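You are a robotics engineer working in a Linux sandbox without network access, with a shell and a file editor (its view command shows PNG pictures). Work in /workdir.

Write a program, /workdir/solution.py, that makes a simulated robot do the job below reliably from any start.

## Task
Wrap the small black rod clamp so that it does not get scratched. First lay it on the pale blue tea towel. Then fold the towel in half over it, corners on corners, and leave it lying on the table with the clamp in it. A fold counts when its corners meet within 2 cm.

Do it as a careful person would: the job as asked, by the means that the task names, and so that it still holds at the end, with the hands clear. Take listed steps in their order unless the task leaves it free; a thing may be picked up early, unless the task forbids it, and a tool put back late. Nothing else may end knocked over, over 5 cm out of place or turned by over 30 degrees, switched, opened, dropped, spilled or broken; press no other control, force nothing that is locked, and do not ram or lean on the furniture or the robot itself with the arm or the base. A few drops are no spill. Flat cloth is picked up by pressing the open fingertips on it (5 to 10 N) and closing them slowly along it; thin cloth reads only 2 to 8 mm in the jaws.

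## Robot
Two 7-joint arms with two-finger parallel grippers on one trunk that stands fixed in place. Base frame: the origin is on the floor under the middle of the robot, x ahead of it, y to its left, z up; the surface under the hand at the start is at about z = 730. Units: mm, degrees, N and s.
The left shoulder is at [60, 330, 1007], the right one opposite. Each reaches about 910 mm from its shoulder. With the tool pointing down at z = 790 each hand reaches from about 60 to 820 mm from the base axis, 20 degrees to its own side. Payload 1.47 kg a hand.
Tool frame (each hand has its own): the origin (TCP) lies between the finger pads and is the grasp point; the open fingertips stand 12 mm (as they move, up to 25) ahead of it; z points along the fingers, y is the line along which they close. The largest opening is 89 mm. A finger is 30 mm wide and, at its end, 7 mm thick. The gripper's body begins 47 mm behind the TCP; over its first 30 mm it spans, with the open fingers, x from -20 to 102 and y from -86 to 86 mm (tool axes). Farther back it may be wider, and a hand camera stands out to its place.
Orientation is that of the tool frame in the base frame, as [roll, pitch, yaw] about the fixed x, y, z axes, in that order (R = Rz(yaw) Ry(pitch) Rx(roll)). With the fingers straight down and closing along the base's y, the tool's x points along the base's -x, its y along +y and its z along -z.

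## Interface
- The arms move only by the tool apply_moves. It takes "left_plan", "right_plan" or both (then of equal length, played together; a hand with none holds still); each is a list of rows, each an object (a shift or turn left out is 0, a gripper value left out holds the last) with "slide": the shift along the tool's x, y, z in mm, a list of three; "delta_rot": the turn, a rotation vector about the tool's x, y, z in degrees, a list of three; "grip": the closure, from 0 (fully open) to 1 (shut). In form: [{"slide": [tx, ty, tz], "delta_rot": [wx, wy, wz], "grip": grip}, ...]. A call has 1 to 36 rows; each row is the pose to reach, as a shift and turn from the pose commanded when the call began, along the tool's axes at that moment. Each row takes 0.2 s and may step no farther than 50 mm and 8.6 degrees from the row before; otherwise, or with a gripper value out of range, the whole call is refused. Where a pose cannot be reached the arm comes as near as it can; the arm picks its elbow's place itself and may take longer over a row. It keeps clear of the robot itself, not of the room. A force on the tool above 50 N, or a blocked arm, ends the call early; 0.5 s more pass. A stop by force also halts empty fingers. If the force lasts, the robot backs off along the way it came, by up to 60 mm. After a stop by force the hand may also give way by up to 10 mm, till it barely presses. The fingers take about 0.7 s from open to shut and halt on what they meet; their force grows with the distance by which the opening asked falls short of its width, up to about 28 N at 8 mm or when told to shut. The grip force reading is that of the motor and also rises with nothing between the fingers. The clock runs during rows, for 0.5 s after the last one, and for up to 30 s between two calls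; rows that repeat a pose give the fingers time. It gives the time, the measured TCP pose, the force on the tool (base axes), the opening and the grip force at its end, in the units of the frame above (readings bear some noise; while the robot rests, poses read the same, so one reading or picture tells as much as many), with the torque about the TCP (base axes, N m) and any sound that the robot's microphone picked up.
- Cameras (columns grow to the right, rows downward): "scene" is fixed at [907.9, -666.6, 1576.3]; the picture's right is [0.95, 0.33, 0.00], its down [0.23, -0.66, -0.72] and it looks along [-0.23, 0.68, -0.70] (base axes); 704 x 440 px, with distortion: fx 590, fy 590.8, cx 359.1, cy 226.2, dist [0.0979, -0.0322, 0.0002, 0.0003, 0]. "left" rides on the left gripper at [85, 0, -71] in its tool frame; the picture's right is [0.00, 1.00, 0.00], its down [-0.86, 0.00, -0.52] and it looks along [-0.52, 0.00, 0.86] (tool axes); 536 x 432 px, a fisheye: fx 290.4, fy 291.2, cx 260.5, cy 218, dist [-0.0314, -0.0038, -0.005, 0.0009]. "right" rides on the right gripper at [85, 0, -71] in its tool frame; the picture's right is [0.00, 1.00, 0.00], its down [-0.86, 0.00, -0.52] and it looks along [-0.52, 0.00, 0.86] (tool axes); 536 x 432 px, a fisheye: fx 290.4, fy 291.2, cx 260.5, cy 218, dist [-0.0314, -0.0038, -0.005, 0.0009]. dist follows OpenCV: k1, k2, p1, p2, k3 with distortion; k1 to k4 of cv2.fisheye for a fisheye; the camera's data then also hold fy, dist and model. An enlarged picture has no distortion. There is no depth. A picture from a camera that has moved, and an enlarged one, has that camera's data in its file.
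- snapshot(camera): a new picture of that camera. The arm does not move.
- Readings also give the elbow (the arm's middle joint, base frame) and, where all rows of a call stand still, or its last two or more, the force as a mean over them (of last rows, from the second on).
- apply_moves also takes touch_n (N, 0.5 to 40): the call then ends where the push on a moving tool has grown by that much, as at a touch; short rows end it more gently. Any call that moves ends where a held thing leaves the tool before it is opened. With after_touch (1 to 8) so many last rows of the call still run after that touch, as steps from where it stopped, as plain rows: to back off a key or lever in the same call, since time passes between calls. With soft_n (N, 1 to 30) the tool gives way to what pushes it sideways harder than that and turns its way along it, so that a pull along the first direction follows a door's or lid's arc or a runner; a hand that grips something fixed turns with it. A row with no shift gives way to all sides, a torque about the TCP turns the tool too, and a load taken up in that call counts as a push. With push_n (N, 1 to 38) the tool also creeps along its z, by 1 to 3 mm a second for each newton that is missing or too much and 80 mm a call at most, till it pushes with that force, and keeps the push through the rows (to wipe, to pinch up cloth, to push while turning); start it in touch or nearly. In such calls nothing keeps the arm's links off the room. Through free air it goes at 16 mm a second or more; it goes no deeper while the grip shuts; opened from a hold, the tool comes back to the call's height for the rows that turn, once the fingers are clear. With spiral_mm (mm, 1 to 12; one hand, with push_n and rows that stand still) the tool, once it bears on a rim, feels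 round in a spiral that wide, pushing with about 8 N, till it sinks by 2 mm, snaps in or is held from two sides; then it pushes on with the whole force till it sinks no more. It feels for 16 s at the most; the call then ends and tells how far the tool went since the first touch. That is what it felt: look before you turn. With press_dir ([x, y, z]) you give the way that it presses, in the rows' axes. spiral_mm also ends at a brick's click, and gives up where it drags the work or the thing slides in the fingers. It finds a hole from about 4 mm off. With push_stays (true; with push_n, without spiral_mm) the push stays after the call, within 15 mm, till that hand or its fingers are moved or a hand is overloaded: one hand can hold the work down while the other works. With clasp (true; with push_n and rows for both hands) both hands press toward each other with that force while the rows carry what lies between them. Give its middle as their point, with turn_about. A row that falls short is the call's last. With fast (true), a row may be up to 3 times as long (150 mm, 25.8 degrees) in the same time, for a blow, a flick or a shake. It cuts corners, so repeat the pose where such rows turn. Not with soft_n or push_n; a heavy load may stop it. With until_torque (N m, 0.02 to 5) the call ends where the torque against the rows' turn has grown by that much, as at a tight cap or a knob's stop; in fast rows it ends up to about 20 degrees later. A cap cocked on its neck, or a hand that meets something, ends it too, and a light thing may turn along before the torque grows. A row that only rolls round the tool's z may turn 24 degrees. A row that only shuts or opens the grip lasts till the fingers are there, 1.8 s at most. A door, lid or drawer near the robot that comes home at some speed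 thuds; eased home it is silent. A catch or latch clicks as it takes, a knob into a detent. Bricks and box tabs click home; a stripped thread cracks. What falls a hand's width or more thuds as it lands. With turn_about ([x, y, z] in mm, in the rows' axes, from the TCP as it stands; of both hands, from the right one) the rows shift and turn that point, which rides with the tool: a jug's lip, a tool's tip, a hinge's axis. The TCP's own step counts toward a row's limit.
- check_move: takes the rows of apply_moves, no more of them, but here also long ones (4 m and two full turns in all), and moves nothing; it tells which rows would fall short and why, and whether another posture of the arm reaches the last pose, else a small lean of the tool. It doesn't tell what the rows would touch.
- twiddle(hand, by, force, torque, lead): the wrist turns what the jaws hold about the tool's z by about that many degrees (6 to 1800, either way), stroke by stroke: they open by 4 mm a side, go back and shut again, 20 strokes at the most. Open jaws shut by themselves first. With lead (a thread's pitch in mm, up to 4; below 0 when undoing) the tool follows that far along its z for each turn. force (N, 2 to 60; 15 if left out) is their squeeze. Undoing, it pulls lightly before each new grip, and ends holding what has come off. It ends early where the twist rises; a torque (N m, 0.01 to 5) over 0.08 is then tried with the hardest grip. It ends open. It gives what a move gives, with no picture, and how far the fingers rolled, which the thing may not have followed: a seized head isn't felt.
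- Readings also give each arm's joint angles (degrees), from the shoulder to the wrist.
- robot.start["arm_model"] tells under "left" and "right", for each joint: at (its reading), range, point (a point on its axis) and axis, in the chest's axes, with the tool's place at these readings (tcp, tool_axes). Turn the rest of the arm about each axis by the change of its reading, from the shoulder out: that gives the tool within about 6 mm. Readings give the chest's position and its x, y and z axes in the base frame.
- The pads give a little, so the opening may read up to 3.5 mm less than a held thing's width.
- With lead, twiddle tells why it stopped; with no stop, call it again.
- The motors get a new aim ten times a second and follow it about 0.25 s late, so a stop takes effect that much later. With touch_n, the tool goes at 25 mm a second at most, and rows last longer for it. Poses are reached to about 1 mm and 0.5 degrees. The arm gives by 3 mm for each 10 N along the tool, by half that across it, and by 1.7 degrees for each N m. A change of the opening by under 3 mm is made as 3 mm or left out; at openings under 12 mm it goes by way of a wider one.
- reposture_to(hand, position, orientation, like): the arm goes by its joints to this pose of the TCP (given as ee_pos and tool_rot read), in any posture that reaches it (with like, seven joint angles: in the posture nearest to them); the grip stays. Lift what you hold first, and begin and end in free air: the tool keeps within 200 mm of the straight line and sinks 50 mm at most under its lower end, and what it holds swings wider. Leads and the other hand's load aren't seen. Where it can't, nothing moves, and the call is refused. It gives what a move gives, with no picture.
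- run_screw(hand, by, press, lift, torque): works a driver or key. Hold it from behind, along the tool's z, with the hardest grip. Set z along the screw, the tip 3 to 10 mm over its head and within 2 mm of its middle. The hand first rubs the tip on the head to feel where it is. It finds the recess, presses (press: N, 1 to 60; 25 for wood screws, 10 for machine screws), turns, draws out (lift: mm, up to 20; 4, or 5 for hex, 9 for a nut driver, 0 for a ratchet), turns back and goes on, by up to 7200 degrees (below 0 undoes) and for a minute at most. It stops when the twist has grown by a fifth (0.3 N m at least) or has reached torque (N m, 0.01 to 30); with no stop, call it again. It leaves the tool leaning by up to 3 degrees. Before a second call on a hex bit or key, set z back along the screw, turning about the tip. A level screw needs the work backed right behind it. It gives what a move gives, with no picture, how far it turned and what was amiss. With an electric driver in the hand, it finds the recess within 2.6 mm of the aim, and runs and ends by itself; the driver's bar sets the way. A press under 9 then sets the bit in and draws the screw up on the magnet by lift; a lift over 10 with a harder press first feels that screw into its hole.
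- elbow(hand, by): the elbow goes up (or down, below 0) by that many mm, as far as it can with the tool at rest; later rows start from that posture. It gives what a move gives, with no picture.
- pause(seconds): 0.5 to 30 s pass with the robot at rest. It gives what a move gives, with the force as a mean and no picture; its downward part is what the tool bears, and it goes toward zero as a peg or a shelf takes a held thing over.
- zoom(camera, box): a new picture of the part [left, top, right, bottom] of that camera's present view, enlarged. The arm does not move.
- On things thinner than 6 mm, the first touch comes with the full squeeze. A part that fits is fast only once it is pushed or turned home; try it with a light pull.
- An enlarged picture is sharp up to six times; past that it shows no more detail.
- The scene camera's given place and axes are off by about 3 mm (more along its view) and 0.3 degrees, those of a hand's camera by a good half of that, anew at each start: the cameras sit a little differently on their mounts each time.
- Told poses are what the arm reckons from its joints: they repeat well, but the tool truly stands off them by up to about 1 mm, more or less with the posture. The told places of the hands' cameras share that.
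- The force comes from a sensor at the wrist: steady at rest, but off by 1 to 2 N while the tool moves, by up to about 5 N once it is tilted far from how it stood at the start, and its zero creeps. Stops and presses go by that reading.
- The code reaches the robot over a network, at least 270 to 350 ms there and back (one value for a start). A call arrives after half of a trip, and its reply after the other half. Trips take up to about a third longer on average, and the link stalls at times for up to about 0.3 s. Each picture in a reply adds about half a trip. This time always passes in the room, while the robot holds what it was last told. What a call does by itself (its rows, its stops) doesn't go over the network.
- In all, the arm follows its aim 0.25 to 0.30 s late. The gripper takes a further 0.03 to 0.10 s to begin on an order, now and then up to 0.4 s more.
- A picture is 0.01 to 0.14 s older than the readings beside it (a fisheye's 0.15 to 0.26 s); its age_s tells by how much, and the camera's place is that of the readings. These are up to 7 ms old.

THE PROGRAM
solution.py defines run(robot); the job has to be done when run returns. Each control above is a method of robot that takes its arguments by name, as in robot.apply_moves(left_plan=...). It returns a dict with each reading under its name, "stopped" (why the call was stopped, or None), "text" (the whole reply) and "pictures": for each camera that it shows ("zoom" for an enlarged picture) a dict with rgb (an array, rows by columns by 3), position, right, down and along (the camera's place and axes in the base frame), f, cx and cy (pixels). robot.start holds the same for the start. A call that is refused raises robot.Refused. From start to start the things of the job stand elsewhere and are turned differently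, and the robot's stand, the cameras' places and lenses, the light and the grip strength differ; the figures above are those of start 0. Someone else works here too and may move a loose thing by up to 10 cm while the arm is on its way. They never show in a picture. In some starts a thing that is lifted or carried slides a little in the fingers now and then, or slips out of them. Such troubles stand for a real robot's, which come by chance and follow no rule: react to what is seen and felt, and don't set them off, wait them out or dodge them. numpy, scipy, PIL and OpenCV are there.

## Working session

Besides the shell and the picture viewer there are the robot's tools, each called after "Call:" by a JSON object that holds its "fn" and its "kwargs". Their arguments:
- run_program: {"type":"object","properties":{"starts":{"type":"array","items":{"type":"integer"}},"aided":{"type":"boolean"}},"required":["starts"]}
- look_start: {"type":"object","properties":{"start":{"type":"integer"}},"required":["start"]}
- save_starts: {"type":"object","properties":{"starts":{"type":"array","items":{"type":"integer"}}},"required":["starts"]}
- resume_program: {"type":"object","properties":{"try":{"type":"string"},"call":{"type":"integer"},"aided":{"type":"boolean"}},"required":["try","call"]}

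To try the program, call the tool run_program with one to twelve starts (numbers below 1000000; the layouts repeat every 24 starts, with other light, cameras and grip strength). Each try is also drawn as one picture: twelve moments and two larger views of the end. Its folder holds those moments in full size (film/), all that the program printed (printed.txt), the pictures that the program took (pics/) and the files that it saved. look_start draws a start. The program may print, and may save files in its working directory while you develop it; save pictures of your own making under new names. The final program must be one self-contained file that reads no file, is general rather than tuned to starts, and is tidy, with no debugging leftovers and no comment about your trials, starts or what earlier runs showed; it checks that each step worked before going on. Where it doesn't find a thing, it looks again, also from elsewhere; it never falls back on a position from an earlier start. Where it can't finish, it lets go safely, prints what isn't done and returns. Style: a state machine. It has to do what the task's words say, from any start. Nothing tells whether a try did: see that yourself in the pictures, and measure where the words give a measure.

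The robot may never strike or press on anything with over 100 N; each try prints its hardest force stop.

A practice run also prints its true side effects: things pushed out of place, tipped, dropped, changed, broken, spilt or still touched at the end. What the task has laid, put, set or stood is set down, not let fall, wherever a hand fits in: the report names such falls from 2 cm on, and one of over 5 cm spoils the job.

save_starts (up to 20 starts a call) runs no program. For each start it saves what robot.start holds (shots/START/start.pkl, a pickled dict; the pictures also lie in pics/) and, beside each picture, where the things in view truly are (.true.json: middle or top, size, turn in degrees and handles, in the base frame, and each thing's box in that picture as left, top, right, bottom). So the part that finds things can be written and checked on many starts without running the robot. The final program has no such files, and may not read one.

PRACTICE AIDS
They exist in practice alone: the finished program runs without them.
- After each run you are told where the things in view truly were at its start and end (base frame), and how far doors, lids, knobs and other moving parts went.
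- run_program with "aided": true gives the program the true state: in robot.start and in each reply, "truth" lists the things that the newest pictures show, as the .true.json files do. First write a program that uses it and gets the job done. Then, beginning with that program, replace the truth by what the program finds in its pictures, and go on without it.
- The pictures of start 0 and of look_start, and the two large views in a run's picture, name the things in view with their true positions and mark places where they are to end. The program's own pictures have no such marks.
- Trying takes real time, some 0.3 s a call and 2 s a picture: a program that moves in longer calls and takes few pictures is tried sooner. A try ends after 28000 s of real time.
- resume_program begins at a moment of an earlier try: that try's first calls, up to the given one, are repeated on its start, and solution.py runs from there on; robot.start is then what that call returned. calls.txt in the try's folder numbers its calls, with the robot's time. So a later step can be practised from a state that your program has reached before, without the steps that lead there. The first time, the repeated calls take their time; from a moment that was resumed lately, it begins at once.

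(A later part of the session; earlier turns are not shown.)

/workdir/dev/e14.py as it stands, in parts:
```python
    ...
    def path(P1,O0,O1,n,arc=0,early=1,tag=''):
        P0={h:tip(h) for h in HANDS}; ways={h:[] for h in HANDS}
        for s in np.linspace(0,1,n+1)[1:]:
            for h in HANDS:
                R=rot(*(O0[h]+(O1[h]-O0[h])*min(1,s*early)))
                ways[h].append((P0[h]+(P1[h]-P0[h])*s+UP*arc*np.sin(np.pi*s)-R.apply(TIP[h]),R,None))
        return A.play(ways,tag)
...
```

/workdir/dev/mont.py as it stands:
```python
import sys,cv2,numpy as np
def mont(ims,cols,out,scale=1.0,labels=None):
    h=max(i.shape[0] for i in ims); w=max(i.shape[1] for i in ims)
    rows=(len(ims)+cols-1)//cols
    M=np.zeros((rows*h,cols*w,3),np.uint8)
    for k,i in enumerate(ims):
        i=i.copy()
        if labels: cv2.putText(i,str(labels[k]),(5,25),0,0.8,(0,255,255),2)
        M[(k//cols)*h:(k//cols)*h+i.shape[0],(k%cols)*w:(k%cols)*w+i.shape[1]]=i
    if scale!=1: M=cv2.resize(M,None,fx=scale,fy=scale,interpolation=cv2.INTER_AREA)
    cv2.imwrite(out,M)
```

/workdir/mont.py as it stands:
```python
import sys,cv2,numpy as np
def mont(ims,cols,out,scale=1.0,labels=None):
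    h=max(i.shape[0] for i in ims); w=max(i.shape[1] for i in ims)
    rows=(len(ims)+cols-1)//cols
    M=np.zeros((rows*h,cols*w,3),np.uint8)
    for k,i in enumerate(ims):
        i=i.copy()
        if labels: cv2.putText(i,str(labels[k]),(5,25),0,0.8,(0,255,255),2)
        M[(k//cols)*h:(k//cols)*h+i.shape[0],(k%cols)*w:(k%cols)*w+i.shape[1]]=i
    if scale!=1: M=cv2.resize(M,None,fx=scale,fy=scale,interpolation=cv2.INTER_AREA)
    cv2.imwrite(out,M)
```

View /workdir/v/a.png

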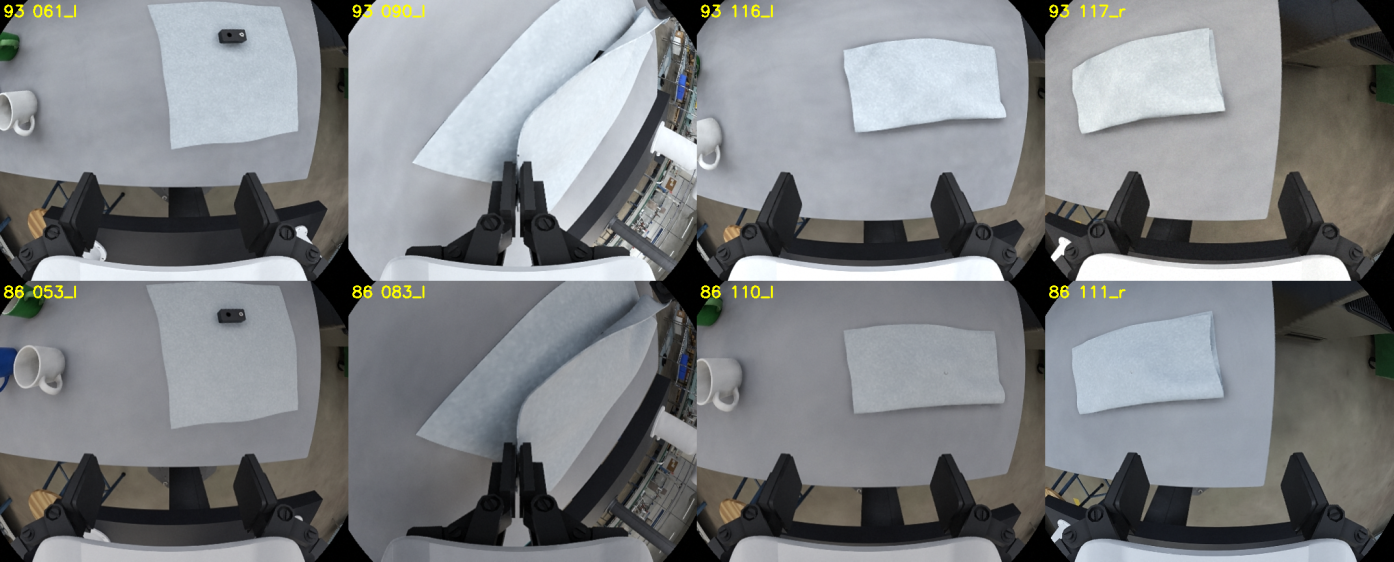

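Call:
{"fn": "run_program", "kwargs": {"starts": [96,97,99,100,101,102,103,105,106,90,91,92]}}

```text
start 96: the program ran to its end; ended at 207 s after 118 calls; force stops 0; side effects: none; picture: runs/099_start96/film.png
truly, at the start (base frame, mm): rod clamp middle [397.0, -37.0, 742.0], turned -14.0 degrees; tea towel middle [599.0, -51.0, 731.0], its own corners [[728.0, 129.0, 731.0], [430.0, 79.0, 731.0], [475.0, -222.0, 731.0], [773.0, -171.0, 731.0]], 100% lying open; tea table top top [715.0, 300.0, 730.0], turned -90.0 degrees; mug middle [443.0, 330.0, 777.0], turned -140.0 degrees; mug middle [623.0, 400.0, 777.0], turned -100.0 degrees; mug middle [473.0, 500.0, 777.0], turned 180.0 degrees
truly, at the end (base frame, mm): rod clamp middle [575.0, -48.0, 743.0], turned -83.0 degrees; tea towel middle [588.0, -53.0, 735.0], its own corners [[642.0, 100.0, 731.0], [638.0, 97.0, 734.0], [674.0, -185.0, 731.0], [671.0, -192.0, 731.0]], 50% lying open; tea table top top [715.0, 300.0, 730.0], turned -90.0 degrees; mug middle [443.0, 330.0, 777.0], turned -140.0 degrees; mug middle [623.0, 400.0, 777.0], turned -100.0 degrees; vacuum flask middle [900.0, 400.0, 856.0], turned -90.0 degrees; flask cup middle [900.0, 400.0, 962.0], turned -90.0 degrees; mug middle [473.0, 500.0, 777.0], turned 180.0 degrees
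truly, parts that move: kettle switch turns from 0 (shut) to 14 (open) degrees: 0 at the start, 0 to 0 on the way, 0 at the end; kettle lid turns from 0 (shut) to 82 (open) degrees: -0 at the start, -0 to -0 on the way, -0 at the end
The corners are 0 mm (left) and 16 mm (right) apart.
The corners are 0 mm (left) and 9 mm (right) apart.
The clamp is wrapped.

start 97: the program ran to its end; ended at 182 s after 98 calls; force stops 0; side effects: none; picture: runs/099_start97/film.png
truly, at the start (base frame, mm): rod clamp middle [620.0, 289.0, 742.0], turned 91.0 degrees; tea towel middle [599.0, -101.0, 731.0], its own corners [[728.0, 79.0, 731.0], [430.0, 29.0, 731.0], [475.0, -272.0, 731.0], [773.0, -221.0, 731.0]], 100% lying open; tea table top top [715.0, 250.0, 730.0], turned -90.0 degrees; mug middle [520.0, 400.0, 777.0], turned -140.0 degrees; mug middle [700.0, 470.0, 777.0], turned -100.0 degrees; mug middle [550.0, 570.0, 777.0], turned 180.0 degrees; flask cup middle [900.0, 350.0, 962.0], turned -90.0 degrees
truly, at the end (base frame, mm): rod clamp middle [580.0, -101.0, 743.0], turned 96.0 degrees; tea towel middle [596.0, -104.0, 735.0], its own corners [[650.0, 49.0, 731.0], [649.0, 43.0, 733.0], [681.0, -233.0, 731.0], [677.0, -244.0, 731.0]], 51% lying open; tea table top top [715.0, 250.0, 730.0], turned -90.0 degrees; mug middle [520.0, 400.0, 777.0], turned -140.0 degrees; vacuum flask middle [900.0, 350.0, 856.0], turned -90.0 degrees; flask cup middle [900.0, 350.0, 962.0], turned -90.0 degrees
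truly, parts that move: kettle lid turns from 0 (shut) to 82 (open) degrees: -0 at the start, -0 to -0 on the way, -0 at the end; kettle switch turns from 0 (shut) to 14 (open) degrees: 0 at the start, 0 to 0 on the way, 0 at the end
The corners are 0 mm (left) and 12 mm (right) apart.
The clamp is wrapped.

start 99: the program ran to its end; ended at 297 s after 178 calls; force stops 0; side effects: none; picture: runs/099_start99/film.png
truly, at the start (base frame, mm): rod clamp middle [763.0, 228.0, 742.0], turned 135.0 degrees; tea towel middle [649.0, -1.0, 731.0], its own corners [[778.0, 179.0, 731.0], [480.0, 129.0, 731.0], [525.0, -171.0, 731.0], [823.0, -121.0, 731.0]], 100% lying open; tea table top top [765.0, 350.0, 730.0], turned -90.0 degrees; mug middle [506.0, 380.0, 777.0], turned -140.0 degrees; mug middle [686.0, 450.0, 777.0], turned -100.0 degrees; mug middle [536.0, 550.0, 777.0], turned 180.0 degrees
truly, at the end (base frame, mm): rod clamp middle [573.0, -10.0, 743.0], turned 96.0 degrees; tea towel middle [588.0, -15.0, 735.0], its own corners [[640.0, 138.0, 731.0], [647.0, 127.0, 731.0], [667.0, -151.0, 733.0], [671.0, -151.0, 731.0]], 50% lying open; tea table top top [765.0, 350.0, 730.0], turned -90.0 degrees; mug middle [506.0, 380.0, 777.0], turned -140.0 degrees; mug middle [686.0, 450.0, 777.0], turned -100.0 degrees; mug middle [536.0, 550.0, 777.0], turned 180.0 degrees
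truly, parts that move: kettle lid turns from 0 (shut) to 82 (open) degrees: -0 at the start, -0 to -0 on the way, -0 at the end; kettle switch turns from 0 (shut) to 14 (open) degrees: 0 at the start, 0 to 0 on the way, 0 at the end
The corners are 20 mm (left) and 5 mm (right) apart.
The corners are 15 mm (left) and 5 mm (right) apart.
The corners are 15 mm (left) and 6 mm (right) apart.
The corners are 14 mm (left) and 6 mm (right) apart.
The clamp is wrapped.

start 100: the program ran to its end; ended at 184 s after 98 calls; force stops 0; side effects: none; picture: runs/099_start100/film.png
truly, at the start (base frame, mm): rod clamp middle [352.0, 212.0, 742.0], turned 81.0 degrees; tea towel middle [549.0, -101.0, 731.0], its own corners [[678.0, 79.0, 731.0], [380.0, 29.0, 731.0], [425.0, -272.0, 731.0], [723.0, -221.0, 731.0]], 100% lying open; tea table top top [665.0, 250.0, 730.0], turned -90.0 degrees; mug middle [525.0, 280.0, 777.0], turned -140.0 degrees; mug middle [556.0, 450.0, 777.0], turned 180.0 degrees; mug middle [706.0, 350.0, 777.0], turned -100.0 degrees
truly, at the end (base frame, mm): tea towel middle [570.0, -92.0, 735.0], its own corners [[619.0, 62.0, 731.0], [614.0, 60.0, 733.0], [657.0, -219.0, 732.0], [658.0, -230.0, 731.0]], 51% lying open; tea table top top [665.0, 250.0, 730.0], turned -90.0 degrees; mug middle [525.0, 280.0, 777.0], turned -140.0 degrees; mug middle [706.0, 350.0, 777.0], turned -100.0 degrees; flask cup middle [850.0, 350.0, 962.0], turned -90.0 degrees; vacuum flask middle [850.0, 350.0, 856.0], turned -90.0 degrees; mug middle [556.0, 450.0, 777.0], turned 180.0 degrees
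truly, parts that move: kettle lid turns from 0 (shut) to 82 (open) degrees: -0 at the start, -0 to -0 on the way, -0 at the end; kettle switch turns from 0 (shut) to 14 (open) degrees: 0 at the start, 0 to 0 on the way, 0 at the end
The corners are 7 mm (left) and 11 mm (right) apart.
The clamp is wrapped.

start 101: the program ran to its end; ended at 202 s after 118 calls; force stops 0; side effects: none; picture: runs/099_start101/film.png
truly, at the start (base frame, mm): rod clamp middle [700.0, 269.0, 742.0], turned -41.0 degrees; tea towel middle [599.0, -1.0, 731.0], its own corners [[728.0, 179.0, 731.0], [430.0, 129.0, 731.0], [475.0, -172.0, 731.0], [773.0, -121.0, 731.0]], 100% lying open; tea table top top [715.0, 350.0, 730.0], turned -90.0 degrees; mug middle [602.0, 380.0, 777.0], turned -140.0 degrees; mug middle [632.0, 550.0, 777.0], turned 180.0 degrees; mug middle [782.0, 450.0, 777.0], turned -100.0 degrees; water cooler cold paddle middle [835.0, -545.0, 801.0], turned to -0.0 degrees (shut 0.0, open 22.0); flask cup middle [900.0, 450.0, 962.0], turned -90.0 degrees
truly, at the end (base frame, mm): rod clamp middle [568.0, -2.0, 743.0], turned -84.0 degrees; tea towel middle [584.0, -7.0, 735.0], its own corners [[638.0, 148.0, 731.0], [641.0, 141.0, 734.0], [665.0, -139.0, 731.0], [665.0, -145.0, 731.0]], 50% lying open; mug middle [602.0, 380.0, 777.0], turned -140.0 degrees; mug middle [782.0, 450.0, 777.0], turned -100.0 degrees; mug middle [632.0, 550.0, 777.0], turned 180.0 degrees; vacuum flask middle [900.0, 450.0, 856.0], turned -90.0 degrees; flask cup middle [900.0, 450.0, 962.0], turned -90.0 degrees
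truly, parts that move: water cooler cold paddle turns from 0 (shut) to 22 (open) degrees: -0 at the start, -0 to -0 on the way, -0 at the end; kettle switch turns from 0 (shut) to 14 (open) degrees: 0 at the start, 0 to 0 on the way, 0 at the end; kettle lid turns from 0 (shut) to 82 (open) degrees: -0 at the start, -0 to -0 on the way, -0 at the end
The corners are 0 mm (left) and 16 mm (right) apart.
The corners are 8 mm (left) and 6 mm (right) apart.
The clamp is wrapped.

start 102: the program ran to its end; ended at 181 s after 98 calls; force stops 0; side effects: none; picture: runs/099_start102/film.png
truly, at the start (base frame, mm): rod clamp middle [436.0, 205.0, 742.0], turned 155.0 degrees; tea towel middle [549.0, -1.0, 731.0], its own corners [[678.0, 179.0, 731.0], [380.0, 129.0, 731.0], [425.0, -172.0, 731.0], [723.0, -121.0, 731.0]], 100% lying open; tea table top top [665.0, 350.0, 730.0], turned -90.0 degrees; mug middle [569.0, 380.0, 777.0], turned -140.0 degrees; mug middle [599.0, 550.0, 777.0], turned 180.0 degrees; mug middle [749.0, 450.0, 777.0], turned -100.0 degrees
truly, at the end (base frame, mm): rod clamp middle [561.0, 13.0, 743.0], turned 98.0 degrees; tea towel middle [574.0, 6.0, 735.0], its own corners [[625.0, 161.0, 731.0], [630.0, 155.0, 734.0], [657.0, -126.0, 733.0], [659.0, -131.0, 731.0]], 51% lying open; tea table top top [665.0, 350.0, 730.0], turned -90.0 degrees; mug middle [569.0, 380.0, 777.0], turned -140.0 degrees; mug middle [749.0, 450.0, 777.0], turned -100.0 degrees; vacuum flask middle [850.0, 450.0, 856.0], turned -90.0 degrees; flask cup middle [850.0, 450.0, 962.0], turned -90.0 degrees; mug middle [599.0, 550.0, 777.0], turned 180.0 degrees
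truly, parts that move: kettle lid turns from 0 (shut) to 82 (open) degrees: -0 at the start, -0 to -0 on the way, -0 at the end; kettle switch turns from 0 (shut) to 14 (open) degrees: 0 at the start, 0 to 0 on the way, 0 at the end; water cooler cold paddle turns from 0 (shut) to 22 (open) degrees: -0 at the start, -0 to -0 on the way, -0 at the end
The corners are 8 mm (left) and 5 mm (right) apart.
The clamp is wrapped.

start 103: the program ran to its end; ended at 219 s after 130 calls; force stops 0; side effects: none; picture: runs/099_start103/film.png
truly, at the start (base frame, mm): rod clamp middle [550.0, 234.0, 742.0], turned -143.0 degrees; tea towel middle [649.0, -1.0, 731.0], its own corners [[778.0, 179.0, 731.0], [480.0, 129.0, 731.0], [525.0, -172.0, 731.0], [823.0, -121.0, 731.0]], 100% lying open; tea table top top [765.0, 350.0, 730.0], turned -90.0 degrees; mug middle [640.0, 380.0, 777.0], turned -140.0 degrees; mug middle [670.0, 550.0, 777.0], turned 180.0 degrees
truly, at the end (base frame, mm): tea towel middle [586.0, -14.0, 735.0], its own corners [[650.0, 135.0, 731.0], [647.0, 130.0, 733.0], [659.0, -155.0, 738.0], [664.0, -156.0, 731.0]], 52% lying open; tea table top top [765.0, 350.0, 730.0], turned -90.0 degrees; mug middle [640.0, 380.0, 777.0], turned -140.0 degrees; mug middle [820.0, 450.0, 777.0], turned -100.0 degrees; mug middle [670.0, 550.0, 777.0], turned 180.0 degrees
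truly, parts that move: kettle lid turns from 0 (shut) to 82 (open) degrees: -0 at the start, -0 to -0 on the way, -0 at the end; kettle switch turns from 0 (shut) to 14 (open) degrees: 0 at the start, 0 to 0 on the way, 0 at the end
The corners are 0 mm (left) and 20 mm (right) apart.
The corners are 1 mm (left) and 9 mm (right) apart.
The clamp is wrapped.

start 105: the program ran to its end; ended at 200 s after 98 calls; force stops 0; side effects: none; picture: runs/099_start105/film.png
truly, at the start (base frame, mm): rod clamp middle [477.0, 218.0, 742.0], turned -4.0 degrees; tea towel middle [599.0, -1.0, 731.0], its own corners [[728.0, 179.0, 731.0], [430.0, 129.0, 731.0], [475.0, -172.0, 731.0], [773.0, -121.0, 731.0]], 100% lying open; tea table top top [715.0, 350.0, 730.0], turned -90.0 degrees; mug middle [553.0, 380.0, 777.0], turned -140.0 degrees; mug middle [733.0, 450.0, 777.0], turned -100.0 degrees; mug middle [583.0, 550.0, 777.0], turned 180.0 degrees
truly, at the end (base frame, mm): rod clamp middle [568.0, -3.0, 743.0], turned -84.0 degrees; tea towel middle [584.0, -8.0, 736.0], its own corners [[638.0, 145.0, 731.0], [640.0, 142.0, 732.0], [669.0, -139.0, 731.0], [665.0, -148.0, 731.0]], 51% lying open; tea table top top [715.0, 350.0, 730.0], turned -90.0 degrees; mug middle [553.0, 380.0, 777.0], turned -140.0 degrees; mug middle [733.0, 450.0, 777.0], turned -100.0 degrees; vacuum flask middle [900.0, 450.0, 856.0], turned -90.0 degrees; flask cup middle [900.0, 450.0, 962.0], turned -90.0 degrees; mug middle [583.0, 550.0, 777.0], turned 180.0 degrees
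truly, parts that move: kettle switch turns from 0 (shut) to 14 (open) degrees: 0 at the start, 0 to 0 on the way, 0 at the end; kettle lid turns from 0 (shut) to 82 (open) degrees: -0 at the start, -0 to -0 on the way, -0 at the end
The corners are 0 mm (left) and 10 mm (right) apart.
The clamp is wrapped.

start 106: the program ran to its end; ended at 181 s after 98 calls; force stops 0; side effects: none; picture: runs/099_start106/film.png
truly, at the start (base frame, mm): rod clamp middle [576.0, 151.0, 742.0], turned -166.0 degrees; tea towel middle [649.0, -101.0, 731.0], its own corners [[778.0, 79.0, 731.0], [480.0, 29.0, 731.0], [525.0, -272.0, 731.0], [823.0, -221.0, 731.0]], 100% lying open; tea table top top [765.0, 250.0, 730.0], turned -90.0 degrees; mug middle [453.0, 280.0, 777.0], turned -140.0 degrees; mug middle [633.0, 350.0, 777.0], turned -100.0 degrees; mug middle [483.0, 450.0, 777.0], turned 180.0 degrees; flask cup middle [950.0, 350.0, 962.0], turned -90.0 degrees; vacuum flask middle [950.0, 350.0, 856.0], turned -90.0 degrees
truly, at the end (base frame, mm): rod clamp middle [579.0, -106.0, 743.0], turned 96.0 degrees; tea towel middle [595.0, -112.0, 735.0], its own corners [[652.0, 39.0, 731.0], [649.0, 38.0, 733.0], [676.0, -244.0, 732.0], [675.0, -253.0, 731.0]], 51% lying open; tea table top top [765.0, 250.0, 730.0], turned -90.0 degrees; mug middle [453.0, 280.0, 777.0], turned -140.0 degrees; mug middle [633.0, 350.0, 777.0], turned -100.0 degrees
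truly, parts that move: kettle lid turns from 0 (shut) to 82 (open) degrees: -0 at the start, -0 to -0 on the way, -0 at the end; kettle switch turns from 0 (shut) to 14 (open) degrees: 0 at the start, 0 to 0 on the way, 0 at the end
The corners are 5 mm (left) and 10 mm (right) apart.
The clamp is wrapped.

start 90: the program ran to its end; ended at 221 s after 128 calls; force stops 0; side effects: none; picture: runs/099_start90/film.png
truly, at the start (base frame, mm): rod clamp middle [361.0, 236.0, 742.0], turned -93.0 degrees; tea towel middle [549.0, -51.0, 731.0], its own corners [[678.0, 129.0, 731.0], [380.0, 79.0, 731.0], [425.0, -222.0, 731.0], [723.0, -171.0, 731.0]], 100% lying open; tea table top top [665.0, 300.0, 730.0], turned -90.0 degrees; mug middle [470.0, 431.0, 777.0], turned -140.0 degrees
truly, at the end (base frame, mm): tea towel middle [580.0, -41.0, 736.0], its own corners [[632.0, 111.0, 731.0], [635.0, 105.0, 738.0], [658.0, -177.0, 734.0], [661.0, -180.0, 731.0]], 49% lying open; tea table top top [665.0, 300.0, 730.0], turned -90.0 degrees; mug middle [470.0, 431.0, 777.0], turned -140.0 degrees; vacuum flask middle [850.0, 400.0, 856.0], turned -90.0 degrees; flask cup middle [850.0, 400.0, 962.0], turned -90.0 degrees; mug middle [650.0, 501.0, 777.0], turned -100.0 degrees
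truly, parts that move: kettle lid turns from 0 (shut) to 82 (open) degrees: -0 at the start, -0 to -0 on the way, -0 at the end; kettle switch turns from 0 (shut) to 14 (open) degrees: 0 at the start, 0 to 0 on the way, 0 at the end
The corners are 7 mm (left) and 24 mm (right) apart.
The corners are 8 mm (left) and 2 mm (right) apart.
The clamp is wrapped.

start 91: the program ran to its end; ended at 182 s after 98 calls; force stops 0; side effects: none; picture: runs/099_start91/film.png
truly, at the start (base frame, mm): rod clamp middle [623.0, 149.0, 742.0], turned 10.0 degrees; tea towel middle [649.0, -51.0, 731.0], its own corners [[778.0, 129.0, 731.0], [480.0, 79.0, 731.0], [525.0, -222.0, 731.0], [823.0, -171.0, 731.0]], 100% lying open; tea table top top [765.0, 300.0, 730.0], turned -90.0 degrees; mug middle [477.0, 330.0, 777.0], turned -140.0 degrees; mug middle [657.0, 400.0, 777.0], turned -100.0 degrees; mug middle [507.0, 500.0, 777.0], turned 180.0 degrees
truly, at the end (base frame, mm): tea towel middle [588.0, -68.0, 736.0], its own corners [[654.0, 79.0, 731.0], [655.0, 76.0, 734.0], [646.0, -217.0, 732.0], [658.0, -215.0, 731.0]], 48% lying open; tea table top top [765.0, 300.0, 730.0], turned -90.0 degrees; mug middle [477.0, 330.0, 777.0], turned -140.0 degrees; mug middle [657.0, 400.0, 777.0], turned -100.0 degrees
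truly, parts that move: kettle lid turns from 0 (shut) to 82 (open) degrees: -0 at the start, -0 to -0 on the way, -0 at the end; kettle switch turns from 0 (shut) to 14 (open) degrees: 0 at the start, 0 to 0 on the way, 0 at the end
The corners are 0 mm (left) and 14 mm (right) apart.
The clamp is wrapped.

start 92: the program ran to its end; ended at 179 s after 98 calls; force stops 0; side effects: none; picture: runs/099_start92/film.png
truly, at the start (base frame, mm): rod clamp middle [308.0, 137.0, 742.0], turned 114.0 degrees; tea towel middle [549.0, -101.0, 731.0], its own corners [[678.0, 79.0, 731.0], [380.0, 29.0, 731.0], [425.0, -272.0, 731.0], [723.0, -221.0, 731.0]], 100% lying open; tea table top top [665.0, 250.0, 730.0], turned -90.0 degrees; mug middle [470.0, 250.0, 777.0], turned -140.0 degrees; mug middle [500.0, 421.0, 777.0], turned 180.0 degrees; mug middle [650.0, 320.0, 777.0], turned -100.0 degrees; flask cup middle [850.0, 350.0, 962.0], turned -90.0 degrees; vacuum flask middle [850.0, 350.0, 856.0], turned -90.0 degrees
truly, at the end (base frame, mm): rod clamp middle [559.0, -95.0, 743.0], turned 97.0 degrees; tea towel middle [573.0, -98.0, 735.0], its own corners [[626.0, 59.0, 731.0], [628.0, 48.0, 733.0], [656.0, -230.0, 733.0], [659.0, -235.0, 731.0]], 52% lying open; tea table top top [665.0, 250.0, 730.0], turned -90.0 degrees; mug middle [470.0, 250.0, 777.0], turned -140.0 degrees; mug middle [650.0, 320.0, 777.0], turned -100.0 degrees; vacuum flask middle [850.0, 350.0, 856.0], turned -90.0 degrees; flask cup middle [850.0, 350.0, 962.0], turned -90.0 degrees; mug middle [500.0, 421.0, 777.0], turned 180.0 degrees
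truly, parts that move: kettle lid turns from 0 (shut) to 82 (open) degrees: -0 at the start, -0 to -0 on the way, -0 at the end; kettle switch turns from 0 (shut) to 14 (open) degrees: 0 at the start, 0 to 0 on the way, 0 at the end
The corners are 11 mm (left) and 5 mm (right) apart.
The clamp is wrapped.
```

```bash
cd /workdir; python3 - <<'EOF'
import sys,glob,cv2; sys.path.insert(0,'dev')
from mont import mont
a=[];b=[];lb=[]
for k in (100,103,90,91):
    fs=sorted(glob.glob(f'runs/099_start{k}/pics/*_left.png'))
    a.append(cv2.imread(fs[12])); b.append(cv2.imread(fs[-3])); lb.append(k)
mont(a+b,4,'v/a.png',0.65,lb+lb)
EOF
cmp solution.py runs/099_start92/solution.py && cmp solution.py runs/098_start107/solution.py && echo same; wc -l solution.py; awk 'length>100' solution.py | wc -l; grep -nE "open\(|pickle|imwrite|truth|TODO|debug" solution.py; grep -n "#" solution.py | grep -iE "start |trial|run |earlier|tried"
```

```text
same
1048 solution.py
0
583:# What is tried in turn on a corner that misses: brushing at this height, or (None) uncreasing.
645:        self.fold_start = {}        # the fingertips' places when the fold began
648:        self.remedies = {}          # those not yet tried on this fold
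```

View /workdir/v/a.png

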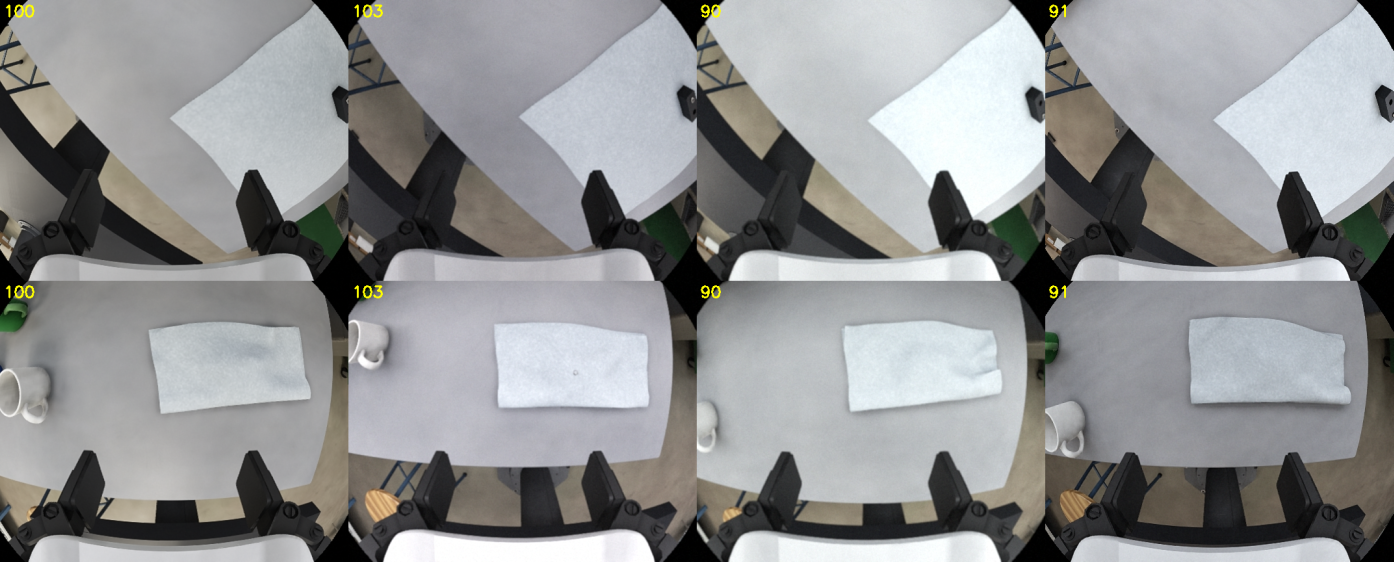

